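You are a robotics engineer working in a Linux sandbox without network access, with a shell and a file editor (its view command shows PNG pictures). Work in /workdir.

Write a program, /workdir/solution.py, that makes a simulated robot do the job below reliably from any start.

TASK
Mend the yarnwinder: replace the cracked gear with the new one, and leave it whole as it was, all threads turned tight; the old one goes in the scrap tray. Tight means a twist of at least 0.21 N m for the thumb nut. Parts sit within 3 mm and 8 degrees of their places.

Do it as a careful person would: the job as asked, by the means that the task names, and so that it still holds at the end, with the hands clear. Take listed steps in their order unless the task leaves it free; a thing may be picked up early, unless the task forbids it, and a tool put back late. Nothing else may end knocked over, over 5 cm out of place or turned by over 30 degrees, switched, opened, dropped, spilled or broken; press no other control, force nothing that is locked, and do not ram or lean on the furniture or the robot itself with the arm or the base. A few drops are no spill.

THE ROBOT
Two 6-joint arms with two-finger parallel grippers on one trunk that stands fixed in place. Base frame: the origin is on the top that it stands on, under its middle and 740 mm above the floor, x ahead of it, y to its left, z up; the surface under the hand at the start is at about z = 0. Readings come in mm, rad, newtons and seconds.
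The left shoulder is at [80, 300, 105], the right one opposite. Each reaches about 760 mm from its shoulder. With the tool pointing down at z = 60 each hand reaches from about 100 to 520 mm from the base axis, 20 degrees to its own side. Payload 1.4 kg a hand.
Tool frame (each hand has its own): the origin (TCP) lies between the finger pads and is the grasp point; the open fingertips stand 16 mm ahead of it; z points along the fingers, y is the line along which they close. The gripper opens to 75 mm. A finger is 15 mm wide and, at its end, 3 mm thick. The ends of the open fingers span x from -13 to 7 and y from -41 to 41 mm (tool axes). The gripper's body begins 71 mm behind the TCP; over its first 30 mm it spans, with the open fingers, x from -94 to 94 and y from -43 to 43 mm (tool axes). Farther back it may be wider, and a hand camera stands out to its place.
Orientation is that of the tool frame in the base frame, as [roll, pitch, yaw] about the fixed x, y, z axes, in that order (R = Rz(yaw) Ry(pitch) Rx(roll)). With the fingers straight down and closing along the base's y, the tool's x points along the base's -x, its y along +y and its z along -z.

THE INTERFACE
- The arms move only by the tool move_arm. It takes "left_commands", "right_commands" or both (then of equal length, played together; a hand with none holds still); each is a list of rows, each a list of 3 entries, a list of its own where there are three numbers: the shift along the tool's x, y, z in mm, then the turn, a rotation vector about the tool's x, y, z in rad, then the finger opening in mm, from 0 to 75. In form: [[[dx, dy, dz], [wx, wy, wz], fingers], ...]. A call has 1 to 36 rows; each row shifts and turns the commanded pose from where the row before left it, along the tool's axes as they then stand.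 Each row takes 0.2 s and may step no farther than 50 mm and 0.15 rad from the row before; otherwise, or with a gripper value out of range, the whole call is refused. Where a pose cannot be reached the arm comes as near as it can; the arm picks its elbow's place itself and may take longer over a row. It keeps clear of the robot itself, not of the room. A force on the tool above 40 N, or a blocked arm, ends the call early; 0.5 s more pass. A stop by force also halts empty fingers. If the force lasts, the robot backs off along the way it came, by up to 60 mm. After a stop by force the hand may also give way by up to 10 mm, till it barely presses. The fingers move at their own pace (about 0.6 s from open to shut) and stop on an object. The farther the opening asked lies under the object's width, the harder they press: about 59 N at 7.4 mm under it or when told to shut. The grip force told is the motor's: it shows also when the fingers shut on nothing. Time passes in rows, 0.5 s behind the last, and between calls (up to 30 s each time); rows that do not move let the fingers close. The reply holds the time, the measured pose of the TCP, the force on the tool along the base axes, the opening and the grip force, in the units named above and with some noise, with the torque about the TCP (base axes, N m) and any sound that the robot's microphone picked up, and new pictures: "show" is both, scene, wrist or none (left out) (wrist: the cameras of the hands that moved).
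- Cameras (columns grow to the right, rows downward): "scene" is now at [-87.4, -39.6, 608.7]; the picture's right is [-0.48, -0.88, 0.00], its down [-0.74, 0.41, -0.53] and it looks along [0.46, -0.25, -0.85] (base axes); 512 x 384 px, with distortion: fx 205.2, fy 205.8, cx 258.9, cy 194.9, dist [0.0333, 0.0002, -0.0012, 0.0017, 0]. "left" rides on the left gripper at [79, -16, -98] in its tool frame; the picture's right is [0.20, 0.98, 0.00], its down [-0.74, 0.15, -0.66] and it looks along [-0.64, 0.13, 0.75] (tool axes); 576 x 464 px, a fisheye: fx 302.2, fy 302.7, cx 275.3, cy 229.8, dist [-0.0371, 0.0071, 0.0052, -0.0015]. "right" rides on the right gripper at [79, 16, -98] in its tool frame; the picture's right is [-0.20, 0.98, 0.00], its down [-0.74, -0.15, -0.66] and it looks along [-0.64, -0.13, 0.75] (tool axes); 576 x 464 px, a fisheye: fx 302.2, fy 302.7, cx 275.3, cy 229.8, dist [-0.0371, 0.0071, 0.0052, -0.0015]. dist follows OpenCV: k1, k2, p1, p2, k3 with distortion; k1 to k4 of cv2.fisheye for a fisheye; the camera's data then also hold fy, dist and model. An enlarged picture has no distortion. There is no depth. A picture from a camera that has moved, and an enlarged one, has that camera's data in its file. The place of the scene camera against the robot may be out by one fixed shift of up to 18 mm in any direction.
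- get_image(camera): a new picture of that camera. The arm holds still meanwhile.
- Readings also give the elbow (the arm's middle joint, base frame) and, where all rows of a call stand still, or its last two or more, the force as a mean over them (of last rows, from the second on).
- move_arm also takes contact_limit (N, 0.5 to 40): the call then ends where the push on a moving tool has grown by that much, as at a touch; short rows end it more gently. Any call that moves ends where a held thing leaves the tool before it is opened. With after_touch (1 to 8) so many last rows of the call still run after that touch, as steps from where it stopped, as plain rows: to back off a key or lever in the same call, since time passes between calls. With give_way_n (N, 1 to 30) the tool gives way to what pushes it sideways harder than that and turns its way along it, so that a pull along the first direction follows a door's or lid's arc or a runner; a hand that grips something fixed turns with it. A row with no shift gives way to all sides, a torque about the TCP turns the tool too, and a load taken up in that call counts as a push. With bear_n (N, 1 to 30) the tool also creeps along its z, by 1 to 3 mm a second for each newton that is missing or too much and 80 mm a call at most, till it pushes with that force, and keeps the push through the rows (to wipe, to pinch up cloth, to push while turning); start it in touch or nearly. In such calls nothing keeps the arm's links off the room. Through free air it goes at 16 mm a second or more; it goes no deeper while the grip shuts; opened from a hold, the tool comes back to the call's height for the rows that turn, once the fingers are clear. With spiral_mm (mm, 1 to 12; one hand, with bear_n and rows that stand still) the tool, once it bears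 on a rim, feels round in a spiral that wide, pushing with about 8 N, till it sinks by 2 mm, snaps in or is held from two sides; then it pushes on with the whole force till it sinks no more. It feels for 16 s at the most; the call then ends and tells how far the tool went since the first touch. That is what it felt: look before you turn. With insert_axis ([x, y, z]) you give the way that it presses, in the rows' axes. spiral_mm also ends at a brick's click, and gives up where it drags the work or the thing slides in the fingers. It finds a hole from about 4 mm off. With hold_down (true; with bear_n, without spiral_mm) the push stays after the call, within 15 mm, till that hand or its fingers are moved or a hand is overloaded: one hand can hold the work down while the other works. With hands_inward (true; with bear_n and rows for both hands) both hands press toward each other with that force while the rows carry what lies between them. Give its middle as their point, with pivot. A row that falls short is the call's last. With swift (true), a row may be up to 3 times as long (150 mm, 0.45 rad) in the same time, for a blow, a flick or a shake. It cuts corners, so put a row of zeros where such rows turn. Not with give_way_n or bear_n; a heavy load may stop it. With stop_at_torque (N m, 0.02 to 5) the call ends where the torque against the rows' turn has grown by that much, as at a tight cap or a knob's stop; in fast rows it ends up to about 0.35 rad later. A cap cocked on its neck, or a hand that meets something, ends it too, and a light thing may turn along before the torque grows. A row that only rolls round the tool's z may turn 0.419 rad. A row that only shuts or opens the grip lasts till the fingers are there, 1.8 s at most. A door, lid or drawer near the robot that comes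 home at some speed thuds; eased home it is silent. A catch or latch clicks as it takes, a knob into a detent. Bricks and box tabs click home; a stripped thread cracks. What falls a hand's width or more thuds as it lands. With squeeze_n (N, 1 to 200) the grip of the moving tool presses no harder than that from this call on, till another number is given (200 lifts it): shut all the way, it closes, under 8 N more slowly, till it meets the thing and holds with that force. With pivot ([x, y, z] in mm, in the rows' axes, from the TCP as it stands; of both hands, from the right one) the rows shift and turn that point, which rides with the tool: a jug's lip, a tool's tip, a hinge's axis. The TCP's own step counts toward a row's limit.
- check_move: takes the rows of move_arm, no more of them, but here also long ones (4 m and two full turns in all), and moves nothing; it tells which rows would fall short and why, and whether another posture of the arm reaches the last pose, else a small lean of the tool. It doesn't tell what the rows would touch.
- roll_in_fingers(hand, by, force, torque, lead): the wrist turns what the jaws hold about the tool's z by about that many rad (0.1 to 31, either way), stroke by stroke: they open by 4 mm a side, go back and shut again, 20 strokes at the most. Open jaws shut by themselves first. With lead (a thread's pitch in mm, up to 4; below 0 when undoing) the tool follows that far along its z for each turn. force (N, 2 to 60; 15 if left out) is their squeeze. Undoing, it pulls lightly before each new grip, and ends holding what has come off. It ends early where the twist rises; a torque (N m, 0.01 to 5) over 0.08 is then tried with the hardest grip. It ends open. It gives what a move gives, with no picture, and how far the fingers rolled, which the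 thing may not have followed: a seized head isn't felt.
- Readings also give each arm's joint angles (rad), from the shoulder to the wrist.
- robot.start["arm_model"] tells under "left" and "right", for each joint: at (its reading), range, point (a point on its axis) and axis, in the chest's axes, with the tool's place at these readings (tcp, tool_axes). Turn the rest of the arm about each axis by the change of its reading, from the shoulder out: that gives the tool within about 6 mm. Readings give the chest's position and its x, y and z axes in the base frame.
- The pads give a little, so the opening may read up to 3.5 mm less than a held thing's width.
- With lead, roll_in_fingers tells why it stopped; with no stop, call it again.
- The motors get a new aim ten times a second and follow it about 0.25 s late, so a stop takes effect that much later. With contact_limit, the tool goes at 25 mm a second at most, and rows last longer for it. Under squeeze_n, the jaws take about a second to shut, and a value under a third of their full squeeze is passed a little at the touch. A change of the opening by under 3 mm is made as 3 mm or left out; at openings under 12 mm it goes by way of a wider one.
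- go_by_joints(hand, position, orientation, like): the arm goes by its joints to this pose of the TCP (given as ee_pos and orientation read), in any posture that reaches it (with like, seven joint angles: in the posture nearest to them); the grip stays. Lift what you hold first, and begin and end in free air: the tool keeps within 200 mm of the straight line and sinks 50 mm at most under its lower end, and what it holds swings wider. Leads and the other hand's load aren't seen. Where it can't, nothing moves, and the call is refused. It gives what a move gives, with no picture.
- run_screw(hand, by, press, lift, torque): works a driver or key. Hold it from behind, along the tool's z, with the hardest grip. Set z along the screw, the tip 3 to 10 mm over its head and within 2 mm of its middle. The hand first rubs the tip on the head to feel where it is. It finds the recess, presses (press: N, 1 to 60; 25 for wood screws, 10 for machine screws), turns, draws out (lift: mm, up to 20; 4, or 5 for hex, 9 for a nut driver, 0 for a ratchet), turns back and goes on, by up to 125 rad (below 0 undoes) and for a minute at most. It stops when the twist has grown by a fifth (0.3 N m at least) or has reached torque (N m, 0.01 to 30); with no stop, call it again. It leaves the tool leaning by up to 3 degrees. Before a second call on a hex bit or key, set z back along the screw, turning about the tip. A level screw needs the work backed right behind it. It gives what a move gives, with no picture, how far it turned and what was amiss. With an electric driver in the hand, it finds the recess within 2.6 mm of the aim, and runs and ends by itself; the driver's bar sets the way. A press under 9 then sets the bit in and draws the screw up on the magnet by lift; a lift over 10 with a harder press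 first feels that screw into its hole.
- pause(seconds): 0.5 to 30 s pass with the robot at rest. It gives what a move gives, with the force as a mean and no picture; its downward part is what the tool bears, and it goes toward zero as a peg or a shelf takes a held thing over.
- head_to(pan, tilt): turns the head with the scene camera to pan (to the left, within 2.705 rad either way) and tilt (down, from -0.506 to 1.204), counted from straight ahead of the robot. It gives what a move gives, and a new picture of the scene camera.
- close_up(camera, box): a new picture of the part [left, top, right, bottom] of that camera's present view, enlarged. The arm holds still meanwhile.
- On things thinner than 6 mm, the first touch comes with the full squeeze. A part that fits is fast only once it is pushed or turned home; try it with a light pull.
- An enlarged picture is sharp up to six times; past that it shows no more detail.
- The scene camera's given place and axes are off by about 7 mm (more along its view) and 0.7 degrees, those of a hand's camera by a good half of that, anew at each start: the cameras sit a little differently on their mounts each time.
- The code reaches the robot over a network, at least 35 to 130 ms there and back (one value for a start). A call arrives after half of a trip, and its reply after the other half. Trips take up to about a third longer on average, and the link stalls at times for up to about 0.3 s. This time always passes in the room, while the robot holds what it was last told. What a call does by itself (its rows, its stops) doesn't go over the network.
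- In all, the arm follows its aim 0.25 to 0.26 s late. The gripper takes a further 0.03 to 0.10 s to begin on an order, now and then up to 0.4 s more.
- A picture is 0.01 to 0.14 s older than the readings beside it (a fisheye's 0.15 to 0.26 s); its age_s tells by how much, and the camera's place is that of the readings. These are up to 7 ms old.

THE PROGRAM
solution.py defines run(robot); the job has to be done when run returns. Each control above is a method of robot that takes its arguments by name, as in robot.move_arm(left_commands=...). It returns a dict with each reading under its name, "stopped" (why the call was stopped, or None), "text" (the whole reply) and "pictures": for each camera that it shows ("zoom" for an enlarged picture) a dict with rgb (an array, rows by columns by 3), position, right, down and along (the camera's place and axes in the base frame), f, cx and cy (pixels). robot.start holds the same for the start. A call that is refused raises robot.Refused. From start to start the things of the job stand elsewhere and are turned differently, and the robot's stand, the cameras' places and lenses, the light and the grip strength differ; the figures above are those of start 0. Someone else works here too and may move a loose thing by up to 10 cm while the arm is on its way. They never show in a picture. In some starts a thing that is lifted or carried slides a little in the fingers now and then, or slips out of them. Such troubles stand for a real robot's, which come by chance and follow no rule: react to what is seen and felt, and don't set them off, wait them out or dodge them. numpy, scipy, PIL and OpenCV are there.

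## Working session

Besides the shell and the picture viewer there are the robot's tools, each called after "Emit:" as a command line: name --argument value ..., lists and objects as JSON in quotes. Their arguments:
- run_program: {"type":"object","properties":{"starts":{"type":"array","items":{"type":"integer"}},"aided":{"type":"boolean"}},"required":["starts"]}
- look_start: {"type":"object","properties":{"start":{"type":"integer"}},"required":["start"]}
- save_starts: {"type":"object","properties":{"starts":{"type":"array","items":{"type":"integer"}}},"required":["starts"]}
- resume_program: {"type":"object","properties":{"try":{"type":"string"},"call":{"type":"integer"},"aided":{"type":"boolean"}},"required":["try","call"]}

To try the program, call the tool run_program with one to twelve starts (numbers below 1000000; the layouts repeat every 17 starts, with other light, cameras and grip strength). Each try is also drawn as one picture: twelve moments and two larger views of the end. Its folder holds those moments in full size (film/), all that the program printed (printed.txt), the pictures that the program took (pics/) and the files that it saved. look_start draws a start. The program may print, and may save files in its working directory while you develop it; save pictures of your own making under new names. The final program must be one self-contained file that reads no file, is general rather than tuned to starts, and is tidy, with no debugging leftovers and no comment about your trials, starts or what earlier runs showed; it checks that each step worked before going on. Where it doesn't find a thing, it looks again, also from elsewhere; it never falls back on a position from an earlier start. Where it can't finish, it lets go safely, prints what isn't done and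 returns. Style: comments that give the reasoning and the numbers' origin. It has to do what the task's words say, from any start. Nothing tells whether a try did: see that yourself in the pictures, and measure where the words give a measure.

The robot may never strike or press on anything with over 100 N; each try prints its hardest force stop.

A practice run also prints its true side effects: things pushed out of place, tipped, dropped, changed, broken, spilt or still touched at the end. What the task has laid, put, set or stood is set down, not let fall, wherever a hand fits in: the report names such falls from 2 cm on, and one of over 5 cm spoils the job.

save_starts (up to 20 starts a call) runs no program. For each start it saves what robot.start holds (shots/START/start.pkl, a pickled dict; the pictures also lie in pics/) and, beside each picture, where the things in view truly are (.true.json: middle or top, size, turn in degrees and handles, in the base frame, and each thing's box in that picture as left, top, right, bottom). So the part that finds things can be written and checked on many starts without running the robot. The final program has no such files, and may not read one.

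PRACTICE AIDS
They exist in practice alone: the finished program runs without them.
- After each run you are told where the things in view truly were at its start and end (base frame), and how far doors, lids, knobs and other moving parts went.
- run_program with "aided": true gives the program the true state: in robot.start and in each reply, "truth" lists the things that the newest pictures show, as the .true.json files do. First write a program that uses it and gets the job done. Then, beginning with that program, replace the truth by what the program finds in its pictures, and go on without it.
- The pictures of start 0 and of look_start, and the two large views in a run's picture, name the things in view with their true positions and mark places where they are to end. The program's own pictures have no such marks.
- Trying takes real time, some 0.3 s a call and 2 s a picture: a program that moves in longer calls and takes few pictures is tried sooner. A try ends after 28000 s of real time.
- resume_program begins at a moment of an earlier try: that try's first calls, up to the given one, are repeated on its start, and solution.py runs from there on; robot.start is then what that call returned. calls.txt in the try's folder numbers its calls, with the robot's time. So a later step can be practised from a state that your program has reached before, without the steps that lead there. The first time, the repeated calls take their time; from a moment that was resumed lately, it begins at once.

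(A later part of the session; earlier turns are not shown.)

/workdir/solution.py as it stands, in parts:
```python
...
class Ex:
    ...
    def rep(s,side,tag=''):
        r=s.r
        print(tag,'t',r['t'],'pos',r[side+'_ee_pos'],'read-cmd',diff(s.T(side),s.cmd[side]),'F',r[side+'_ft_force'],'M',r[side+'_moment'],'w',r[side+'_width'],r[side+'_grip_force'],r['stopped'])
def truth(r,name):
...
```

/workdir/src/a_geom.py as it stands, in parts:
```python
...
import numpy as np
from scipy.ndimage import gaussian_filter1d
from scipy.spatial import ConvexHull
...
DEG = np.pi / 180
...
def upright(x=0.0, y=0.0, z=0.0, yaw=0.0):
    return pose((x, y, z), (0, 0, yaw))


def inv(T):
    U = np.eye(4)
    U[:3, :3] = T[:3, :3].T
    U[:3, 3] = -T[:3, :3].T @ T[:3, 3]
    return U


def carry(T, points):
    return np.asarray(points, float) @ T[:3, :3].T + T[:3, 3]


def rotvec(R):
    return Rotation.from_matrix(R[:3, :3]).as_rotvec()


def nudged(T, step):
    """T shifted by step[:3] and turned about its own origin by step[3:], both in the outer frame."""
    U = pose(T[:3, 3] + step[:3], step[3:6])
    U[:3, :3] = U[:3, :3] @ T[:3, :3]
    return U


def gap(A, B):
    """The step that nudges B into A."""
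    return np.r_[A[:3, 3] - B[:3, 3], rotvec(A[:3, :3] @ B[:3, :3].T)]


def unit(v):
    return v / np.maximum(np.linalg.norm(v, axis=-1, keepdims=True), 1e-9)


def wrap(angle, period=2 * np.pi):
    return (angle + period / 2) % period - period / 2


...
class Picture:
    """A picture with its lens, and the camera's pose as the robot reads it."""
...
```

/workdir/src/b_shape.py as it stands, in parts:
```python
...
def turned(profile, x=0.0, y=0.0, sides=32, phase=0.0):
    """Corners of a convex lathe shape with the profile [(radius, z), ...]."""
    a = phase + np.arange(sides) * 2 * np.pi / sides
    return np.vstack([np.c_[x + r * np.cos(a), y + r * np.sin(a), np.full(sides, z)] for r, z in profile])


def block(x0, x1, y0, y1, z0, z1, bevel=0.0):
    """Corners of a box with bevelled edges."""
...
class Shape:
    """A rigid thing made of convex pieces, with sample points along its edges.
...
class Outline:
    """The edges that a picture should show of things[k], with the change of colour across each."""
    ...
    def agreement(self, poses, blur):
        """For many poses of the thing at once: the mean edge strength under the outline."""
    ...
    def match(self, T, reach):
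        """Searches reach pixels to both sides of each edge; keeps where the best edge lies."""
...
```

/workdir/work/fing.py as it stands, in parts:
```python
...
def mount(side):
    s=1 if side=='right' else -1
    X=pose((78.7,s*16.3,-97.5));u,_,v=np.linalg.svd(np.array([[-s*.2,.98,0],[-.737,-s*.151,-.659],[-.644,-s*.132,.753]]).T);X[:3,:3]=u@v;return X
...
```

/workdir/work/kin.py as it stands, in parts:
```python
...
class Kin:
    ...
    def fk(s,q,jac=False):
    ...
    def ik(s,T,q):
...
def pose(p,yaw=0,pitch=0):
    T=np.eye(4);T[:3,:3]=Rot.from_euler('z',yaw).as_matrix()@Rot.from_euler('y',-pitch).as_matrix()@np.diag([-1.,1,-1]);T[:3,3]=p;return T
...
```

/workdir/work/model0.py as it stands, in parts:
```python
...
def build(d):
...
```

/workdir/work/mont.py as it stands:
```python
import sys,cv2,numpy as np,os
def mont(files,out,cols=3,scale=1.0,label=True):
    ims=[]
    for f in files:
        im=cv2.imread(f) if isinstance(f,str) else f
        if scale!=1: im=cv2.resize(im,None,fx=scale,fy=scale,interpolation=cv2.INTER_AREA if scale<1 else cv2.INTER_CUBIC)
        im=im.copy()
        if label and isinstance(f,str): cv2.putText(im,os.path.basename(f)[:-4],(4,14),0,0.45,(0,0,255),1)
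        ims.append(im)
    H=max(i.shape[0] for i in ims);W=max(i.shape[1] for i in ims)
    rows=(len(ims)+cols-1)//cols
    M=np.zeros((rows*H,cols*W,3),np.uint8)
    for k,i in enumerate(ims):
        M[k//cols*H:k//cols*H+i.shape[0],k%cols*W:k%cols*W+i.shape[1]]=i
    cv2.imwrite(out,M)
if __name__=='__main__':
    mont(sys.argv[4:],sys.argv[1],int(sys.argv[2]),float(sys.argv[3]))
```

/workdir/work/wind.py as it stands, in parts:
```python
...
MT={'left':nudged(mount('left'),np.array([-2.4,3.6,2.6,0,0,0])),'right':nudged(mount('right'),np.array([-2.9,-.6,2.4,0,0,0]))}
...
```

View /workdir/work/a.png

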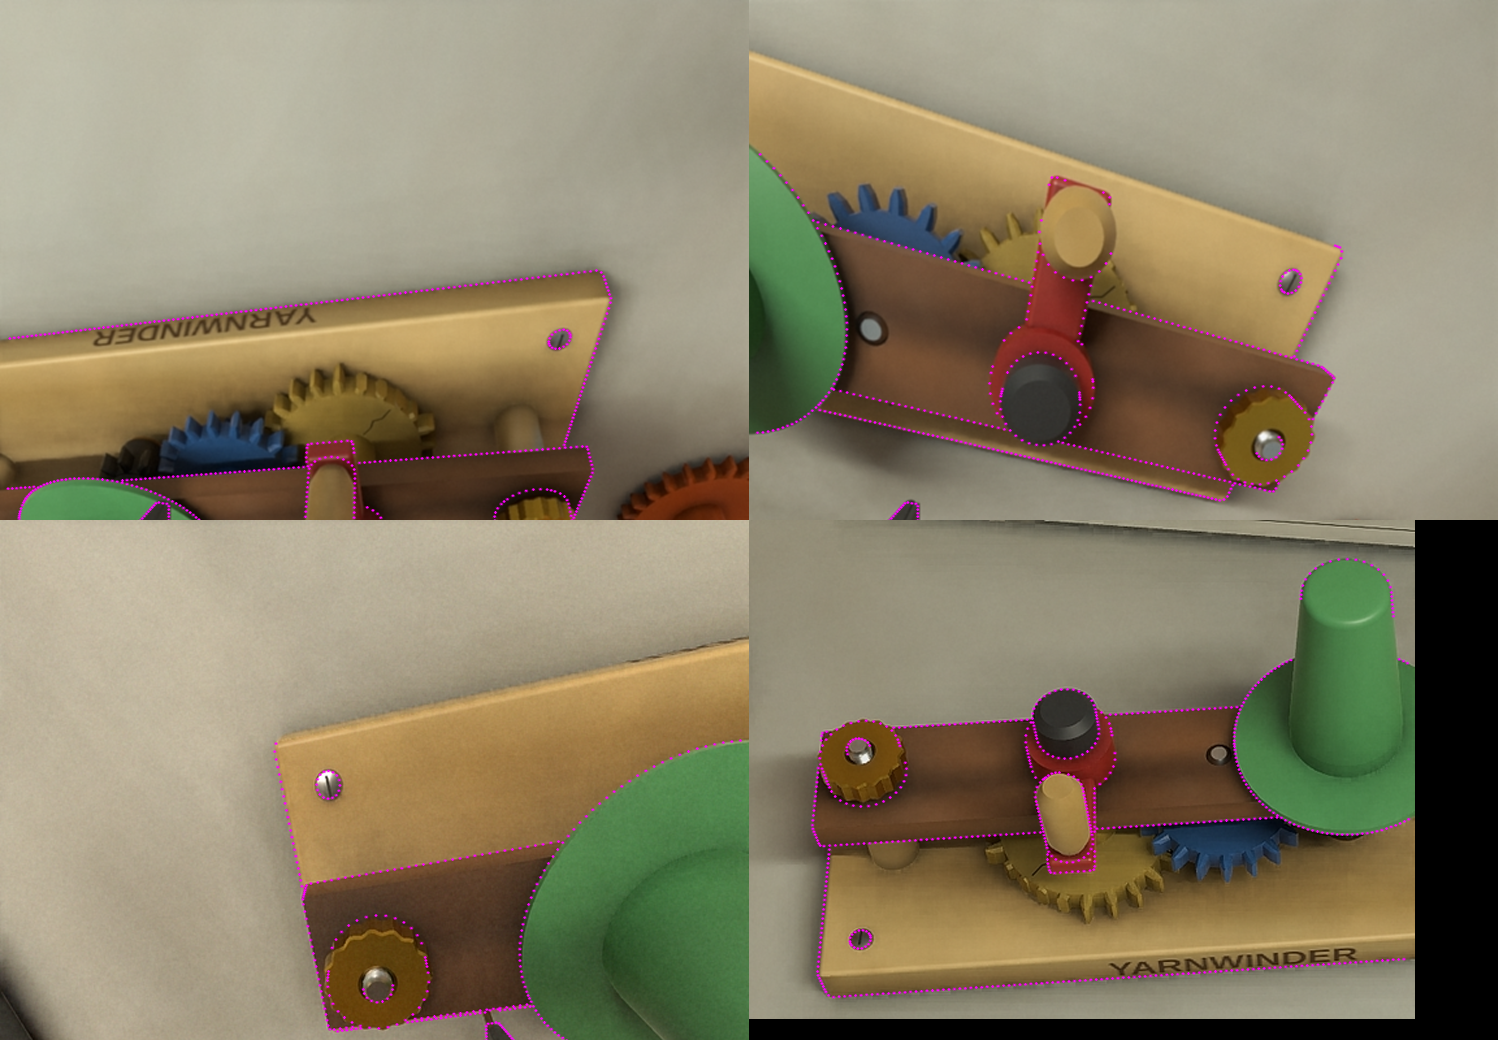

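```bash
cd /workdir; cat > work/armfit.py <<'EOF'
from wind import *
from kin import Kin
from scipy.optimize import least_squares
d=pickle.load(open('runs/005_start5/log.pkl','rb'));Dn,Cs=pickle.load(open('work/wind.pkl','rb'));W=upright(320,20)
for side in ('left','right'):
    K=Kin(d['start'],side);obs=[]
    for i,l in enumerate(d['log'][::2]):
        if l['cam']!=side: continue
        q=np.array(l['read'][side+'_joint angles'])[K.keep];Tr=rdT(l['read'],side);Tp=Picture(l['pic']).read@inv(mount(side))
        qc=K.ik(l['cmd'][side],q)
        obs.append((q,Tr,W@Cs[i]@inv(MT[side]),qc))
        print(side,'fk-read',gap(K.fk(q),Tr)*U6,'pic-read',gap(Tp,Tr)*U6,'true-read',gap(obs[-1][2],Tr)*U6)
    def model(x,q,Tr,qc,mode):
        T,J,P=K.fk(q,True)
        m=np.array([0,0,1.2,0.6,0.3,0.8]);pts=np.vstack([P[:5],T[:3,3]-T[:3,2]*100]);pts[2]=P[2];pts[3]=P[3]
        tau=np.array([sum(m[k]*np.cross(pts[k]-P[j],[0,0,-9.81e-3])@J[3:,j] for k in range(j+1,6)) if j<5 else 0 for j in range(6)])
        dq=x[:6]*DEG
        if mode>=1: dq=dq+x[12:18]*DEG*tau
        if mode>=2: dq=dq+x[18:24]*DEG*np.tanh((qc-q)/0.003)
        if mode>=3: dq=dq+x[24:30]*DEG*(q-K.at)
        return nudged(np.eye(4),np.zeros(6))@K.fk(q+dq)@inv(T)@Tr@pose(x[6:9],x[9:12]*DEG)
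    for mode in (0,1,2,3):
        f=lambda x:np.r_[np.concatenate([gap(Tt,model(x,q,Tr,qc,mode))*[1,1,1,200,200,200] for q,Tr,Tt,qc in obs]),x[:6]/6,x[6:9]/3,x[9:12]/1,x[12:18]/2,x[18:24]/1,x[24:]/4]
        x=least_squares(f,np.zeros(30)).x;r=np.array([gap(Tt,model(x,q,Tr,qc,mode))*U6 for q,Tr,Tt,qc in obs])
        print('mode',mode,'rms',r.std(0));print('   off',x[:6],'mount',x[6:12],'\n   flex',x[12:18],'back',x[18:24],'scale',x[24:])
        if mode==1: print(r)
EOF
python3 work/armfit.py
```

```text
left fk-read [ 0.02  0.01 -0.09  0.05 -0.02 -0.13] pic-read [-0.15  0.14  0.11 -0.11  0.06  0.14] true-read [ 2.69  4.11 -3.19  0.31  3.46  1.69]
left fk-read [ 0.44  0.28 -0.13  0.01 -0.01  0.1 ] pic-read [ 0.16  0.33  0.02 -0.07  0.09  0.23] true-read [ 3.47  7.03 -0.92  2.14  2.92  2.11]
left fk-read [-0.23  0.07 -0.49  0.06  0.05 -0.02] pic-read [ 0.35 -0.1   0.06  0.    0.13  0.16] true-read [ 4.75  9.16 -1.84  2.63  2.86  1.85]
left fk-read [ 0.22  0.32  0.14 -0.   -0.06  0.09] pic-read [ 0.14  0.27 -0.01 -0.02  0.07  0.21] true-read [ 4.66 12.5  -4.83  2.96  2.98  2.13]
left fk-read [ 0.1   0.45  0.13 -0.    0.02 -0.03] pic-read [-0.11  0.61 -0.25 -0.14  0.12  0.15] true-read [ 8.01 14.8  -7.32  3.02  2.04  1.98]
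left fk-read [-0.08  0.35 -0.34  0.06  0.08  0.15] pic-read [0.4  0.11 0.15 0.07 0.05 0.26] true-read [ 2.54  8.67 -0.69  3.51  2.59  2.06]
left fk-read [-0.01  0.22 -0.04  0.05 -0.01 -0.02] pic-read [-0.07  0.21 -0.02 -0.08  0.1   0.19] true-read [ 2.71  6.67 -1.44  2.16  3.09  1.85]
left fk-read [-0.01  0.14 -0.29  0.01  0.07  0.09] pic-read [-0.16  0.2  -0.21 -0.15  0.03  0.23] true-read [ 3.21  6.42 -2.92  2.39  3.28  1.78]
left fk-read [ 0.02 -0.04 -0.27  0.05  0.01  0.04] pic-read [-0.03  0.34 -0.16 -0.04  0.06  0.23] true-read [ 5.56  9.37 -2.11  2.65  2.25  2.12]
left fk-read [-0.13 -0.35 -0.16  0.    0.18 -0.02] pic-read [ 0.11  0.29  0.06 -0.04  0.17  0.2 ] true-read [ 3.37 11.61 -5.04  2.73  3.24  2.37]
left fk-read [-0.24  0.16 -0.13 -0.    0.07  0.04] pic-read [ 0.09  0.02 -0.09 -0.14  0.07  0.24] true-read [ 2.36  3.46 -2.23  0.66  3.22  1.77]
mode 0 rms [1.03 3.64 2.1  0.45 0.29 0.16]
   off [-1.41  2.47 -0.78  1.81  0.85  0.62] mount [-1.06 -0.86 -5.99  0.35  0.34  0.07] 
   flex [0. 0. 0. 0. 0. 0.] back [0. 0. 0. 0. 0. 0.] scale [0. 0. 0. 0. 0. 0.]
mode 1 rms [0.94 2.91 1.17 0.56 0.22 0.16]
   off [-1.19  3.9  -7.27  4.05  1.23  0.85] mount [-2.29 -0.81  0.45  0.74 -0.23  0.03] 
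   flex [-0.   -0.16  1.1   1.46 -2.3   0.  ] back [0. 0. 0. 0. 0. 0.] scale [0. 0. 0. 0. 0. 0.]
[[ 0.8  -3.69 -2.2  -0.83  0.15 -0.28]
 [-0.12 -0.83  0.89  0.22  0.13  0.11]
 [ 0.37  1.35  0.07  0.19  0.43 -0.14]
 [ 1.32  4.42 -0.98 -0.35 -0.14  0.05]
 [ 3.    5.13 -1.22 -1.04 -0.24  0.  ]
 [ 0.21 -1.14  0.98  0.16 -0.18  0.07]
 [-0.85 -1.5   0.8   0.48  0.36 -0.14]
 [ 1.02 -2.89  0.37  0.74  0.3  -0.23]
 [ 1.14  0.55  1.45  0.66 -0.11  0.1 ]
 [ 1.15  0.76  1.21  0.04  0.07  0.27]
 [ 0.41 -4.31 -1.32 -0.46 -0.07 -0.21]]
mode 2 rms [1.02 2.78 1.1  0.5  0.22 0.18]
   off [-1.08  3.57 -6.98  3.87  1.27  0.82] mount [-2.98 -1.3   0.06  0.72 -0.2   0.07] 
   flex [-0.   -0.14  1.11  1.41 -1.95  0.  ] back [-0.45 -0.13 -0.05 -0.01 -0.2  -0.02] scale [0. 0. 0. 0. 0. 0.]
mode 3 rms [0.78 1.39 0.97 0.43 0.22 0.36]
   off [-0.11  6.6  -7.35  3.27  1.28  0.83] mount [-1.49 -0.87 -2.43  0.81  0.13  0.05] 
   flex [ 0.   -0.54  1.26  2.69 -0.5   0.  ] back [-0.12 -0.19 -0.13 -0.08 -0.18 -0.02] scale [-1.88  3.43  1.1   3.28  0.63  0.16]
right fk-read [ 0.34  0.38  0.14  0.07 -0.12  0.03] pic-read [ 0.37  0.16 -0.19 -0.05  0.03 -0.17] true-read [ 0.78 -2.16 -1.34 -2.01  0.96  2.15]
right fk-read [ 0.06  0.07  0.3  -0.04 -0.05 -0.03] pic-read [ 0.15  0.16 -0.39 -0.16  0.14 -0.13] true-read [ 2.91 -2.63 -0.67 -2.45  0.25  2.11]
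right fk-read [ 0.14 -0.13  0.2   0.03 -0.02 -0.03] pic-read [ 0.65 -0.13 -0.15 -0.2   0.03 -0.08] true-read [ 4.22 -2.86 -0.56 -2.85 -0.21  2.01]
right fk-read [-0.48 -0.17 -0.47 -0.1   0.14 -0.01] pic-read [ 0.34 -0.04 -0.11 -0.12  0.1  -0.18] true-read [ 4.28 -4.85 -2.5  -3.11 -0.39  1.65]
right fk-read [-0.44  0.33  0.09  0.02 -0.01  0.03] pic-read [ 0.02  0.07 -0.08 -0.04  0.05 -0.05] true-read [ 4.71 -5.1  -2.44 -3.37 -0.89  1.5 ]
right fk-read [ 0.02 -0.1  -0.02 -0.06  0.02 -0.03] pic-read [ 0.33 -0.21  0.06 -0.06  0.14 -0.13] true-read [ 3.24 -4.03 -1.71 -2.4   0.08  2.16]
right fk-read [-0.28  0.31  0.39 -0.05 -0.05  0.09] pic-read [ 0.49  0.09 -0.14 -0.09  0.01 -0.07] true-read [ 1.98 -2.69 -1.34 -2.48  0.18  2.27]
right fk-read [ 0.08 -0.3  -0.5  -0.06  0.01 -0.08] pic-read [ 0.37  0.27 -0.01  0.05  0.02 -0.11] true-read [ 0.93 -3.66 -2.47 -2.14  0.61  2.39]
right fk-read [-0.05 -0.14 -0.02 -0.03  0.07 -0.02] pic-read [ 0.34  0.28 -0.02 -0.01  0.1  -0.06] true-read [ 1.24 -2.06 -1.13 -2.11  0.93  2.23]
mode 0 rms [0.62 1.64 0.77 0.22 0.13 0.11]
   off [ 0.33  1.22 -0.9   0.97  1.91 -1.72] mount [-0.04  0.63 -0.63  0.08  0.34 -0.16] 
   flex [0. 0. 0. 0. 0. 0.] back [0. 0. 0. 0. 0. 0.] scale [0. 0. 0. 0. 0. 0.]
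mode 1 rms [0.72 1.1  0.36 0.11 0.11 0.1 ]
   off [ 0.51  2.03 -3.5   2.18  2.3  -1.5 ] mount [-1.21  0.88  2.36 -0.29 -0.05 -0.16] 
   flex [ 0.   -0.11  0.42  0.99 -1.8   0.  ] back [0. 0. 0. 0. 0. 0.] scale [0. 0. 0. 0. 0. 0.]
[[-1.1   1.69 -0.05  0.17  0.15 -0.04]
 [ 0.17  0.59  0.47 -0.    0.11 -0.05]
 [ 0.66  0.02 -0.45 -0.02  0.01 -0.19]
 [ 1.26 -1.6  -0.46 -0.   -0.1  -0.03]
 [ 1.13 -1.13  0.06  0.1  -0.06  0.05]
 [ 0.49 -0.56 -0.38 -0.02 -0.18 -0.01]
 [ 0.1   0.67  0.62 -0.25 -0.1   0.1 ]
 [ 0.19  0.04  0.06 -0.01  0.1   0.17]
 [-0.63  1.84  0.12  0.1   0.09  0.04]]
mode 2 rms [0.53 0.74 0.24 0.12 0.08 0.14]
   off [ 0.47  1.38 -3.71  1.61  2.16 -1.5 ] mount [-2.08  0.61  1.03 -0.16  0.11 -0.13] 
   flex [-0.   -0.05  0.63  0.55 -0.99 -0.  ] back [-0.32 -0.03  0.07 -0.02 -0.   -0.05] scale [0. 0. 0. 0. 0. 0.]
mode 3 rms [0.38 0.49 0.24 0.12 0.08 0.18]
   off [ 0.96  1.13 -2.77  1.35  2.19 -1.54] mount [-0.68  0.46 -0.21 -0.19  0.19 -0.11] 
   flex [ 0.    0.01  0.38  0.62 -0.96 -0.  ] back [-0.04 -0.04  0.04 -0.03 -0.04 -0.08] scale [-0.75 -0.54  0.24  0.08  0.4  -0.09]
```

```bash
cd /workdir
cat > src/c_fit.py <<'EOF'


# ---------------------------------------------------------------- fitting shapes to pictures

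def spread(shift, turn):
    """Covariance of a pose from its standard deviations (mm and degrees; one number or three)."""
    return np.diag(np.r_[np.ones(3) * shift, np.ones(3) * turn * DEG] ** 2 + np.r_[[1e-6] * 3, [1e-10] * 3])


def poses_of(steps):
    T = np.tile(np.eye(4), (len(steps), 1, 1))
    T[:, :3, :3], T[:, :3, 3] = Rotation.from_rotvec(steps[:, 3:]).as_matrix(), steps[:, :3]
    return T


class Fit:
    """Moves a rigid group of things until its outline lies on the edges in pictures from one viewpoint.

    group and others are lists of (shape, pose in the camera's frame). The unknown is a step about the
    frame `about` (in the camera's frame too) whose prior has the covariance `doubt`.
    """

    def __init__(self, pictures, group, others, about, doubt, creases=False):
        self.pictures, self.group, self.others = pictures, group, others
        self.about, self.doubt, self.creases = about, doubt, creases
        self.step = np.zeros(6)
        self.information, self.pull = np.zeros((6, 6)), np.zeros(6)
        self.quality, self.length = 0.0, 0.0

    def motion(self, step=None):
        step = self.step if step is None else step
        return self.about @ pose(step[:3], step[3:]) @ inv(self.about)

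    def outlines(self, picture, most):
        things = [(shape, self.motion() @ T) for shape, T in self.group] + self.others
        lines = [(Outline(picture, things, k, self.creases, most), T) for k, (_, T) in enumerate(self.group)]
        return [(line, T) for line, T in lines if len(line.point) > 1]

    def search(self, tries=1200):
        """Tries steps drawn from the prior, then ever nearer to the best one, on ever sharper edges."""
        rng = np.random.default_rng(0)
        root = np.linalg.cholesky(self.doubt)
        for width, blur, count in ((1.3, 3.0, tries), (0.35, 2.0, tries // 3), (0.12, 1.3, tries // 4)):
            lines = self.outlines(self.pictures[0], 160 // len(self.group) + 40)
            if not lines:
                break
            steps = self.step + width * rng.standard_normal((count, 6)) @ root.T
            steps[count // 2] = self.step
            motions = self.about @ poses_of(steps) @ inv(self.about)
            score = sum(line.agreement(motions @ T, blur) for line, T in lines)
            score /= sum(line.weight.sum() for line, _ in lines)
            self.step = steps[(score - 0.004 * (np.linalg.solve(root, steps.T) ** 2).sum(0)).argmax()]
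        return self

    def refine(self, reaches=(6, 4, 3)):
        """Robust least squares; reaches are the search ranges in pixels of the first picture."""
        prior = np.linalg.inv(self.doubt)
        for reach in reaches:
            lines = []
            for picture in self.pictures:
                wide = reach * max(1.0, picture.f[0] / self.pictures[0].f[0]) ** 0.75
                for line, T in self.outlines(picture, 500):
                    line.match(self.motion() @ T, wide)
                    lines.append((line, T, wide))
            if not lines:
                self.quality = self.length = 0.0
                return self
            scale = np.concatenate([line.scale for line, _, _ in lines])
            weight = np.concatenate([line.weight for line, _, _ in lines])
            found = np.concatenate([line.found for line, _, _ in lines])
            outlier = np.concatenate([np.full(len(line.scale), wide / 2.5) for line, _, wide in lines])
            # An edge is good to 0.4 px and the model to 0.2 mm; errors are alike over some five points.
            variance = 5 * (0.4 ** 2 + (0.2 * scale) ** 2)

            def misfit(step):
                motion = self.motion(step)
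                return np.concatenate([line.misfit(motion @ T) for line, T, _ in lines])

            for _ in range(3):
                r = misfit(self.step)
                J = np.array([(misfit(self.step + d) - r) / d.sum() for d in np.diag([1e-2] * 3 + [1e-4] * 3)])
                w = weight * found / variance / (1 + (r / outlier) ** 2) ** 2
                self.information = (J * w) @ J.T
                self.pull = self.information @ self.step - J @ (w * r)
                self.step = np.linalg.solve(self.information + prior, self.pull)
            good = weight * found * (np.abs(misfit(self.step)) < np.maximum(1.2, 0.7 * scale))
            self.length, self.quality = good.sum(), good.sum() / weight.sum()
        return self

    def surprise(self):
        """The step's size in standard deviations of the prior."""
        return np.sqrt(self.step @ np.linalg.solve(self.doubt, self.step))
EOF
cat > src/d_parts.py <<'EOF'


# ---------------------------------------------------------------- the winder and the hand

def finger(side):
    """One finger in the tool frame, shut; sections (z, near x, far x, inner y, near and far outer y)."""
    sections = [(15.2, 6.6, -5, 0, 2.7, 2), (-10.3, 6.3, -27.4, 0.5, 7.4, 4), (-54.4, 6.6, -48, 4, 25.5, 10)]
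    a, b, c = ([(near, side * inner, z), (far, side * inner, z), (near, side * thick, z), (far, side * thin, z)]
               for z, near, far, inner, thick, thin in sections)
    return Shape([(np.array(a + b), "finger", 1), (np.array(b + c), "finger", 0.5)], spacing=1.0)


FINGERS = {1: finger(1), -1: finger(-1)}
PALM = Shape([(block(-70, 14, -45, 45, -90, -48), "finger", 0)])

BASE = Shape([(block(-52, 52, -150, 150, -0.4, 18, 1.75), "beech", 1)]
             + [(turned([(3.8, 18), (3.8, 18.6), (2.3, 19.8)], x, y, 16), "steel", 1) for x in (38, -38) for y in (135, -135)]
             + [(turned([(9, 18), (9, 56)], 0, y), "steel", 0) for y in (125, -125)]
             + [(turned([(4, 56), (4, 84), (2.8, 86)], 0, y, 16), "steel", 0.3) for y in (125, -125)]
             + [(turned([(1.5, 18), (1.5, 145)], 40, -85, 8), "steel", 0)])
BAR = Shape([(block(-21, 21, -143, 143, -1, 11, 0.6), "walnut", 1)])
NUT = Shape([(turned([(13.5, 0), (14.3, 0.8), (14.3, 14.2), (13.5, 15)]), "brass", 1)])
CONE = Shape([(turned([(40, 0), (40, 3.4)], sides=48), "green", 1), (turned([(20.5, 3.4), (14.5, 82.3), (12.5, 84.3)]), "green", 1)])
CAP = Shape([(turned([(10.9, 0), (10.9, 11.5), (8.4, 14.2)]), "black", 1)])
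CRANK = Shape([(turned([(15, 0), (15, 14)]), "red", 1), (block(-47.6, 0, -7.6, 7.6, 0, 7, 0.6), "red", 1),
               (turned([(7.9, 7), (7.9, 37.5), (5, 42.4)], -40.3, 0, 24), "knob", 1)])
TRAIN = Shape([(turned([(37, 20), (37, 30)], 0, 52), "ochre", 0), (turned([(10, 30), (10, 70)], 0, 52), "ochre", 0),
               (turned([(31, 30), (31, 41)]), "blue", 0), (turned([(15, 20), (15, 56)], 0, -45), "black", 0)])
EOF
cat > src/e_arm.py <<'EOF'


# ---------------------------------------------------------------- one arm

class Chain:
    """An arm's kinematics from robot.start["arm_model"], for many postures at once."""

    def __init__(self, start, side):
        model = start["arm_model"][side]
        chest = pose(start["chest position"])
        chest[:3, :3] = np.array(start["chest axes"]).T
        self.real = np.flatnonzero(np.linalg.norm(model["axis"], axis=1) > 0.5)
        self.zero, self.range = np.array(model["at"])[self.real], np.array(model["range"])[self.real]
        self.point = carry(chest, np.array(model["point"])[self.real])
        self.axis = unit(np.array(model["axis"])[self.real] @ chest[:3, :3].T)
        self.tool = pose(model["tcp"])
        self.tool[:3, :3] = Rotation.from_matrix(np.array(model["tool_axes"]).T).as_matrix()
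        self.tool = chest @ self.tool

    def forward(self, q):
        """Tool poses, their Jacobians, and the pose of each link relative to the start."""
        T = np.tile(np.eye(4), (len(q), 1, 1))
        links, axes, points = [], [], []
        for i, (axis, point) in enumerate(zip(self.axis, self.point)):
            axes.append(T[:, :3, :3] @ axis)
            points.append(T[:, :3, :3] @ point + T[:, :3, 3])
            K, angle = np.cross(np.eye(3), axis), (q[:, i] - self.zero[i])[:, None, None]
            joint = np.tile(np.eye(4), (len(q), 1, 1))
            joint[:, :3, :3] += np.sin(angle) * K + (1 - np.cos(angle)) * (K @ K)
            joint[:, :3, 3] = point - joint[:, :3, :3] @ point
            T = T @ joint
            links.append(T)
        T = T @ self.tool
        axes, points = np.stack(axes, 1), np.stack(points, 1)
        J = np.concatenate([np.cross(axes, T[:, None, :3, 3] - points), axes], 2)
        return T, J.transpose(0, 2, 1), links

    def solve(self, goals):
        """Joint angles for tool poses, and how far (rad) each posture is from its nearest joint limit."""
        goals = np.asarray(goals).reshape(-1, 4, 4)
        q = np.tile(self.zero, (len(goals), 1))
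        wrist = goals[:, :3] @ inv(self.tool) @ np.r_[self.point[5], 1] - self.point[0]
        swing = np.arctan2(wrist[:, 1], wrist[:, 0])
        q[:, 0] = swing * self.axis[0, 2]
        q[:, 5] = wrap(np.arctan2(-goals[:, 0, 1], goals[:, 1, 1]) - swing) * np.sign(self.axis[5, 2])
        lever = np.array([1, 1, 1, 200, 200, 200.0])
        for _ in range(14):
            T, J, _ = self.forward(q)
            turn = Rotation.from_matrix(goals[:, :3, :3] @ T[:, :3, :3].transpose(0, 2, 1)).as_rotvec()
            error, J = np.c_[goals[:, :3, 3] - T[:, :3, 3], turn] * lever, J * lever[:, None]
            if np.abs(error).max() < 0.05:
                break
            Jt = J.transpose(0, 2, 1)
            step = np.linalg.solve(Jt @ J + 50 * np.eye(6), Jt @ error[..., None])[..., 0]
            q += step / np.maximum(1, np.abs(step).max(1, keepdims=True) / 0.5)
        room = np.minimum(q - self.range[:, 0], self.range[:, 1] - q)
        # The arm is stretched straight at an elbow reading of 0.25 or so, and is of no use near there.
        room[:, 2] -= 0.4
        return q, np.where(np.abs(error).max(1) < 0.5, room.min(1), -1.0)


class Drift:
    """Learns where the tool truly is, against its reading, from sightings of the winder.

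    The error is a Gaussian process over the joint angles: fixed errors of the arm's foot, links and
    joint zeros, a part that bends smoothly with the posture, and play, which fades as the arm travels.
    """

    def __init__(self, chain):
        self.chain = chain
        self.seen, self.errors, self.noise, self.gram = [], [], [], np.zeros((0, 0))

    def _describe(self, q, travel):
        (T,), (J,), links = self.chain.forward(q[None])

        def rigid(link, point, shift, turn):
            R, arm = link[:3, :3], T[:3, 3] - carry(link, point)
            columns = np.block([[R, np.cross(R.T, arm).T], [np.zeros((3, 3)), R]])
            return columns * np.r_[np.ones(3) * shift, np.ones(3) * turn * DEG]

        # The foot's share includes the error of the winder's place as the scene camera gave it.
        fixed = [rigid(np.eye(4), self.chain.point[0], (12, 12, 3), (0.7, 0.7, 1.0)), J * 2 * DEG]
        fixed += [rigid(link[0], point, 1.0, 0.3) for link, point in zip(links, self.chain.point)]
        return q, travel, np.hstack(fixed), J * DEG

    @staticmethod
    def _kernel(many, one):
        q, travel, fixed, J = (np.array(column) for column in zip(*many))
        apart = (q - one[0]) ** 2
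        bend = 1.5 ** 2 * np.exp(-0.5 * apart / 1.2 ** 2) + 0.5 ** 2 * np.exp(-0.5 * apart.sum(1, keepdims=True) / 0.8 ** 2)
        fade = np.exp(-np.abs(travel - one[1]) / 80)[:, None]
        K = fixed @ one[2].T + (J * (bend + 0.08 ** 2 * fade)[:, None]) @ one[3].T
        return (K + fade[..., None] * spread(0.2, 0.05)).reshape(-1, 6)

    def add(self, q, travel, error, noise):
        one = self._describe(q, travel)
        self.seen.append(one)
        self.errors.append(error)
        column = self._kernel(self.seen, one)
        column[-6:] += noise
        self.gram = np.block([[self.gram, column[:-6]], [column.T]])
        self.factor = cho_factor(self.gram)
        self.weights = cho_solve(self.factor, np.concatenate(self.errors))

    def error(self, q, travel):
        if not self.seen:
            return np.zeros(6)
        return self._kernel(self.seen, self._describe(q, travel)).T @ self.weights

    def doubt(self, q, travel):
        one = self._describe(q, travel)
        own = self._kernel([one], one)
        if not self.seen:
            return own
        k = self._kernel(self.seen, one)
        return own - k.T @ cho_solve(self.factor, k)


def between(A, B, share):
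    return nudged(A, gap(B, A) * share)


class Arm:
    """Moves one hand in true coordinates. The robot does not tell its commanded pose, so that is tracked."""

    def __init__(self, robot, side):
        self.robot, self.side = robot, side
        self.chain = Chain(robot.start, side)
        self.drift = Drift(self.chain)
        self.travel, self.read = 0.0, None
        self.take(robot.start)
        self.command, self.opening = self.read.copy(), 75.0
        self.mount = inv(self.read) @ Picture(robot.start["pictures"][side]).read

    def take(self, reply):
        """Keeps the readings of a reply."""
        self.reply = reply
        read = pose(reply[self.side + "_ee_pos"])
        read[:3, :3] = Rotation.from_euler("xyz", reply[self.side + "_orientation"]).as_matrix()
        if self.read is not None:
            self.travel += self.length(read, self.read)
        self.read = read
        self.q = np.array(reply[self.side + "_joint angles"])[self.chain.real]
        self.width = reply[self.side + "_width"]
        self.force = np.array(reply.get(self.side + "_mean force", reply[self.side + "_ft_force"]))
        self.moment = np.array(reply[self.side + "_moment"])

    @staticmethod
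    def length(A, B):
        """A distance between poses that counts a turn at a lever of 100 mm."""
        return np.linalg.norm(gap(A, B) * [1, 1, 1, 100, 100, 100])

    @property
    def tool(self):
        """Where the tool truly is."""
        return nudged(self.read, self.drift.error(self.q, self.travel))

    def reading_for(self, T):
        """What the arm would read with its tool truly at T."""
        read, travel = T, self.travel + self.length(T, self.tool)
        for _ in range(2):
            read = nudged(T, -self.drift.error(self.chain.solve(read)[0][0], travel))
        return read

    def send(self, commands, rest=2, **options):
        """Plays commanded poses, one a row, and `rest` still rows. False if the arm did not get through."""
        rows = []
        for T in list(commands) + [None] * rest:
            step = np.eye(4) if T is None else inv(self.command) @ T
            rows.append([step[:3, 3].tolist(), rotvec(step).tolist(), float(self.opening)])
            self.command = self.command @ step
        for i in range(0, len(rows), 36):
            self.take(self.robot.move_arm(**{self.side + "_commands": rows[i:i + 36]}, **options))
            if self.reply["stopped"] or "out of reach" in self.reply["text"]:
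                self.command = self.read.copy()
                return False
        return True

    def glide(self, commands, pace=30.0, **options):
        """Runs through commanded poses at `pace` mm a row, easing in and out so that nothing overshoots."""
        corners = [self.command] + list(commands)
        steps = [gap(b, a) for a, b in zip(corners, corners[1:])]
        # A row may turn by 0.15 rad; 0.11 leaves room for the easing.
        cost = [max(np.linalg.norm(s[:3]) / pace, np.linalg.norm(s[3:]) / 0.11, 1e-6) for s in steps]
        marks = np.r_[0, np.cumsum(cost)]
        count = int(np.ceil(marks[-1])) + 2 * (marks[-1] > 0.5)
        speed = np.minimum(1, np.minimum(np.arange(count) + 0.7, count - 0.5 - np.arange(count)) / 2)
        rows = []
        for s in np.cumsum(speed) / speed.sum() * marks[-1]:
            i = min(np.searchsorted(marks, s, "right"), len(steps)) - 1
            rows.append(nudged(corners[i], steps[i] * (s - marks[i]) / cost[i]))
        return self.send(rows, **options)

    def go(self, poses, pace=30.0, **options):
        """Moves the tool through true poses."""
        return self.glide([self.reading_for(T) for T in poses], pace, **options)

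    def shift(self, step, pace=10.0, **options):
        """Moves the command by a step, so that what the joints' friction holds back stays as it is."""
        return self.glide([nudged(self.command, np.r_[step, np.zeros(6 - len(step))])], pace, **options)

    def settle(self, T, within=0.5, tries=5):
        """Corrects the command until the tool lies at T; friction leaves it 1 to 2 mm off at first."""
        for _ in range(tries):
            error = gap(T, self.tool)
            if np.linalg.norm(error * [1, 1, 0.5, 0, 0, 0]) < within and np.linalg.norm(error[3:]) < 0.8 * DEG:
                return True
            if not self.shift(error * [0.8, 0.8, 0.8, 0.5, 0.5, 0.5], rest=1):
                break
        return False

    def grip(self, opening, **options):
        self.opening = opening
        return self.send([], rest=2, **options)

    def picture(self, box=None):
        return snap(self.robot, self.side, box)

    def hand_shapes(self):
        """The fingers and the palm in the hand camera's frame."""
        T = inv(self.mount)
        return [(FINGERS[s], T @ pose((0, s * self.width / 2, 0))) for s in (1, -1)] + [(PALM, T)]


def snap(robot, camera, box=None):
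    if box is None:
        return Picture(robot.get_image(camera=camera)["pictures"][camera])
    return Picture(robot.close_up(camera=camera, box=[int(v) for v in box])["pictures"]["zoom"])


def hand_pose(point, yaw, pitch=0.0):
    """The tool pose with the middle of the fingertips at point, leaning its fingers forward by pitch."""
    return upright(*point, yaw) @ pose(turn=(0, np.pi - pitch, 0)) @ pose((-1, 0, -15.2))
EOF
sed -i 's/^from scipy.ndimage import/from scipy.linalg import cho_factor, cho_solve\nfrom scipy.ndimage import/' src/a_geom.py
sed -i 's/\[a-c\]_/[a-w]_/' work/vis.py
cat > work/build.sh <<'EOF'
#!/bin/bash
cd /workdir; cat src/*.py "$@" > solution.py; python3 -c "compile(open('solution.py').read(),'solution.py','exec')"
EOF
chmod +x work/build.sh
cat > work/ex1.py <<'EOF'

import pickle
np.set_printoptions(precision=2,suppress=True,linewidth=190)
U6=np.array([1,1,1,57.3,57.3,57.3])
def run(robot):
    W=upright(320,20)
    world=[(BASE,W),(BAR,W@upright(0,0,56)),(NUT,W@upright(0,125,67)),(NUT,W@upright(0,-125,67)),(CONE,W@upright(0,-45,70)),(CAP,W@upright(0,52,85)),(CRANK,W@upright(0,52,70)),(TRAIN,W)]
    a=Arm(robot,'left')
    def calib():
        pics=[a.picture(),a.picture([150,110,400,330])]
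        h=a.hand_shapes();f=Fit(pics,h[:2],h[2:],inv(a.mount),spread(3.5,0.2)).search().refine()
        a.mount=inv(f.motion()@inv(a.mount));print('mount',f.step*U6,f.quality)
    def look(tag='',learn=True):
        p=a.picture();T=a.tool;Ci=inv(T@a.mount)
        doubt=a.drift.doubt(a.q,a.travel)+(0 if learn else spread(3,1))
        f=Fit([p],[(s,Ci@X) for s,X in world],a.hand_shapes(),Ci@pose(T[:3,3]),doubt*1.5).search().refine()
        noise=np.linalg.inv(f.information+1e-3*np.linalg.inv(spread(10,3)));step=noise@f.pull
        Tt=inv(f.motion(step)@Ci)@inv(a.mount)
        print(tag,'q %.2f len %d'%(f.quality,f.length),'innov',gap(Tt,T)*U6,'sd',np.sqrt(np.diag(noise))*U6,'err',gap(Tt,a.read)*U6)
        if learn: a.drift.add(a.q,a.travel,gap(Tt,a.read),noise)
        return Tt
    def rep(tag): print('   ',tag,'t',a.reply['t'],'tool',a.tool[:3,3],'read-cmd',gap(a.read,a.command)*U6,'F',a.force,'M',a.moment,a.reply['stopped'],[l for l in a.reply['text'].split('\n') if not l.startswith(('left_','right_','chest','head','t:','left joints'))])
    a.go([hand_pose((330,260,130),-20*DEG,10*DEG)]);calib()
    for p,y,pt in (((260,150,130),-40,20),((240,90,120),-30,20),((230,100,60),-20,10),((230,100,30),-20,10)):
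        T=hand_pose(p,y*DEG,pt*DEG);a.go([T]);rep('go');look()
        for i in range(4): ok=a.settle(T,tries=1);print('      settle',ok,gap(a.tool,T)*U6)
    a.grip(10)
    a.go([hand_pose((230,100,8),-20*DEG,10*DEG)],10);look();rep('above')
    for i in range(9):
        a.shift([0,0,-2.5]);rep('press');look('press',False)
    a.shift([0,0,30]);rep('up');look('up',False)
    T=hand_pose((230,100,12),-20*DEG,10*DEG)
    a.go([T],10);a.settle(T);rep('above')
    a.shift([0,0,-25],3,contact_limit=4);rep('contact4')
    a.send([]);rep('still')
    a.shift([0,0,10]);rep('up10')
    a.command=a.read.copy();a.go([T],10);a.settle(T);rep('above')
    a.send([],rest=12,bear_n=8);rep('bear8');look('bear',False)
    a.send([]);rep('still')
    a.command=a.read.copy();a.shift([0,0,20]);rep('up20')
EOF
work/build.sh work/ex1.py
```

```text
(no output)
```

Emit:
run_program --starts '[5]'

```text
start 5: the program crashed; ended at 29 s after 26 calls; force stops 0; side effects: cw crank is still touched; picture: runs/007_start5/film.png
truly, at the start (base frame, mm): new gear middle [411.0, 258.0, 32.0], turned 11.0 degrees; double gear middle [320.0, 20.0, 38.0], turned -90.0 degrees; bridge bar middle [320.0, 20.0, 62.0], turned -90.0 degrees; crank middle [303.0, 72.0, 91.0], turned -90.0 degrees; yarn cone middle [320.0, -25.0, 112.0], turned -90.0 degrees; thumb nut middle [320.0, 145.0, 74.0], turned -90.0 degrees; thumb nut middle [320.0, -105.0, 74.0], turned -90.0 degrees; axle cap middle [320.0, 72.0, 93.0], turned -90.0 degrees; cracked gear middle [320.0, 72.0, 52.0], turned -90.0 degrees; scrap top [360.0, -350.0, 4.0], turned -90.0 degrees; scrap tray middle [360.0, -350.0, 14.0], turned -90.0 degrees; leaflet middle [570.0, -36.0, 133.0], turned -100.0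 degrees
truly, at the end (base frame, mm): new gear middle [337.0, 293.0, 32.0], turned 12.0 degrees; double gear middle [320.0, 20.0, 38.0], turned -84.0 degrees; bridge bar middle [320.0, 20.0, 62.0], turned -90.0 degrees; crank middle [304.0, 76.0, 92.0], turned -101.0 degrees; yarn cone middle [320.0, -25.0, 112.0], turned -91.0 degrees; thumb nut middle [320.0, 145.0, 74.0], turned -90.0 degrees; thumb nut middle [320.0, -105.0, 74.0], turned -90.0 degrees; axle cap middle [320.0, 72.0, 93.0], turned -90.0 degrees; cracked gear middle [320.0, 72.0, 52.0], turned -96.0 degrees; scrap top [360.0, -350.0, 4.0], turned -90.0 degrees; scrap tray middle [360.0, -350.0, 14.0], turned -90.0 degrees; leaflet middle [570.0, -36.0, 133.0], turned -100.0 degrees
 0.18  0.26  0.02]
      settle True [-0.3   0.   -0.15  0.18  0.26  0.02]
      settle True [-0.3   0.   -0.15  0.18  0.26  0.02]
    go t 17.1 tool [229.31 102.78  74.85] read-cmd [ 0.88  2.22 -0.35  0.54 -0.22 -0.53] F [-0.97 -0.21  0.85] M [ 0.03 -0.04  0.  ] None []
 q 0.85 len 265 innov [ 0.13 -1.21 -0.14  0.17 -0.4  -0.27] sd [0.39 0.26 0.33 0.08 0.29 0.09] err [ 5.85 14.36 -4.19  3.41  2.12  1.61]
      settle False [-0.69  0.36 -0.53  0.36 -0.23 -0.24]
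      settle False [ 0.7  -1.45  0.85 -0.06 -0.25 -0.08]
      settle False [ 0.77 -1.27  0.75 -0.06 -0.25 -0.03]
      settle False [ 0.71  0.19 -0.1   0.11 -0.12  0.11]
    go t 23.2 tool [228.45 102.1   46.46] read-cmd [-0.01  1.54  1.53  0.2   0.06  0.32] F [-0.88 -0.06  2.1 ] M [ 0.05  0.02 -0.01] None []
 q 0.80 len 200 innov [ 1.17  0.91 -1.28 -0.17 -0.37 -0.11] sd [0.69 0.82 1.16 0.23 0.42 0.26] err [ 7.02 15.01 -5.12  3.16  1.85  1.44]
      settle False [-0.74  1.03 -0.51  0.57  0.24  0.07]
      settle False [ 0.87 -0.01 -1.08  0.07 -0.12  0.17]
      settle False [ 0.61 -0.6  -0.55 -0.03 -0.21  0.1 ]
      settle False [ 2.18 -1.72  2.15 -0.38 -0.49  0.11]
Traceback (most recent call last):
  File "solution.py", line 690, in run
    a.go([hand_pose((230,100,8),-20*DEG,10*DEG)],10);look();rep('above')
    ~~~~^^^^^^^^^^^^^^^^^^^^^^^^^^^^^^^^^^^^^^^^^^^^
  File "solution.py", line 625, in go
    return self.glide([self.reading_for(T) for T in poses], pace, **options)
           ~~~~~~~~~~^^^^^^^^^^^^^^^^^^^^^^^^^^^^^^^^^^^^^^^^^^^^^^^^^^^^^^^
  File "solution.py", line 621, in glide
    return self.send(rows, **options)
           ~~~~~~~~~^^^^^^^^^^^^^^^^^
  File "solution.py", line 599, in send
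    rows.append([step[:3, 3].tolist(), rotvec(step).tolist(), float(self.opening)])
                                       ~~~~~~^^^^^^
  File "solution.py", line 37, in rotvec
    return Rotation.from_matrix(R[:3, :3]).as_rotvec()
           ~~~~~~~~~~~~~~~~~~~~^^^^^^^^^^^
  File "scipy/spatial/transform/_rotation.pyx", line 1143, in scipy.spatial.transform._rotation.Rotation.from_matrix
ValueError: Non-positive determinant (left-handed or null coordinate frame) in rotation matrix 0: [[ 1.12e+07 -5.61e+05  6.47e+07]
 [-5.61e+05  2.81e+04 -3.24e+06]
 [ 6.47e+07 -3.24e+06  3.74e+08]].
```

```bash
cd /workdir; cat runs/007*/printed.txt | head -n -14
```

```text
mount [ 2.64 -3.28 -2.45 -0.04  0.01  0.  ] 0.9541848845672862
    go t 5.1 tool [255.4 153.2 143.9] read-cmd [-1.34  0.46 -0.73  0.2   0.36 -0.4 ] F [ 2.73 -2.05  2.39] M [ 0.02  0.08 -0.09] None []
 q 0.77 len 395 innov [ 2.76 11.55 -5.51  2.61  3.31  1.93] sd [0.37 0.2  0.27 0.07 0.15 0.06] err [ 2.76 11.55 -5.51  2.61  3.31  1.93]
      settle False [ 1.27  2.92 -1.88  1.58  1.9   0.77]
      settle False [ 0.35  0.89 -0.01  0.86  0.86  0.41]
      settle False [-0.55 -0.    0.49  0.54  0.53  0.39]
      settle False [ 0.81  0.2  -0.28  0.42  0.41  0.57]
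    go t 12.5 tool [234.33  94.36 133.85] read-cmd [-1.88  2.29 -0.94  0.29  0.57 -0.78] F [-1.18  3.28 -2.08] M [ 0.01  0.06 -0.09] None []
 q 0.84 len 484 innov [ 0.46  2.64  0.18 -0.1   0.16  0.02] sd [0.3  0.17 0.23 0.05 0.15 0.06] err [ 7.09 15.   -6.67  3.21  2.57  1.92]
      settle False [ 0.27  1.19  0.57  0.21  0.25 -0.24]
      settle False [-0.3   0.   -0.15  0.18  0.26  0.02]
      settle True [-0.3   0.   -0.15  0.18  0.26  0.02]
      settle True [-0.3   0.   -0.15  0.18  0.26  0.02]
    go t 17.1 tool [229.31 102.78  74.85] read-cmd [ 0.88  2.22 -0.35  0.54 -0.22 -0.53] F [-0.97 -0.21  0.85] M [ 0.03 -0.04  0.  ] None []
 q 0.85 len 265 innov [ 0.13 -1.21 -0.14  0.17 -0.4  -0.27] sd [0.39 0.26 0.33 0.08 0.29 0.09] err [ 5.85 14.36 -4.19  3.41  2.12  1.61]
      settle False [-0.69  0.36 -0.53  0.36 -0.23 -0.24]
      settle False [ 0.7  -1.45  0.85 -0.06 -0.25 -0.08]
      settle False [ 0.77 -1.27  0.75 -0.06 -0.25 -0.03]
      settle False [ 0.71  0.19 -0.1   0.11 -0.12  0.11]
    go t 23.2 tool [228.45 102.1   46.46] read-cmd [-0.01  1.54  1.53  0.2   0.06  0.32] F [-0.88 -0.06  2.1 ] M [ 0.05  0.02 -0.01] None []
 q 0.80 len 200 innov [ 1.17  0.91 -1.28 -0.17 -0.37 -0.11] sd [0.69 0.82 1.16 0.23 0.42 0.26] err [ 7.02 15.01 -5.12  3.16  1.85  1.44]
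      settle False [-0.74  1.03 -0.51  0.57  0.24  0.07]
      settle False [ 0.87 -0.01 -1.08  0.07 -0.12  0.17]
      settle False [ 0.61 -0.6  -0.55 -0.03 -0.21  0.1 ]
      settle False [ 2.18 -1.72  2.15 -0.38 -0.49  0.11]
Traceback (most recent call last):
  File "solution.py", line 690, in run
    a.go([hand_pose((230,100,8),-20*DEG,10*DEG)],10);look();rep('above')
    ~~~~^^^^^^^^^^^^^^^^^^^^^^^^^^^^^^^^^^^^^^^^^^^^
  File "solution.py", line 625, in go
    return self.glide([self.reading_for(T) for T in poses], pace, **options)
```

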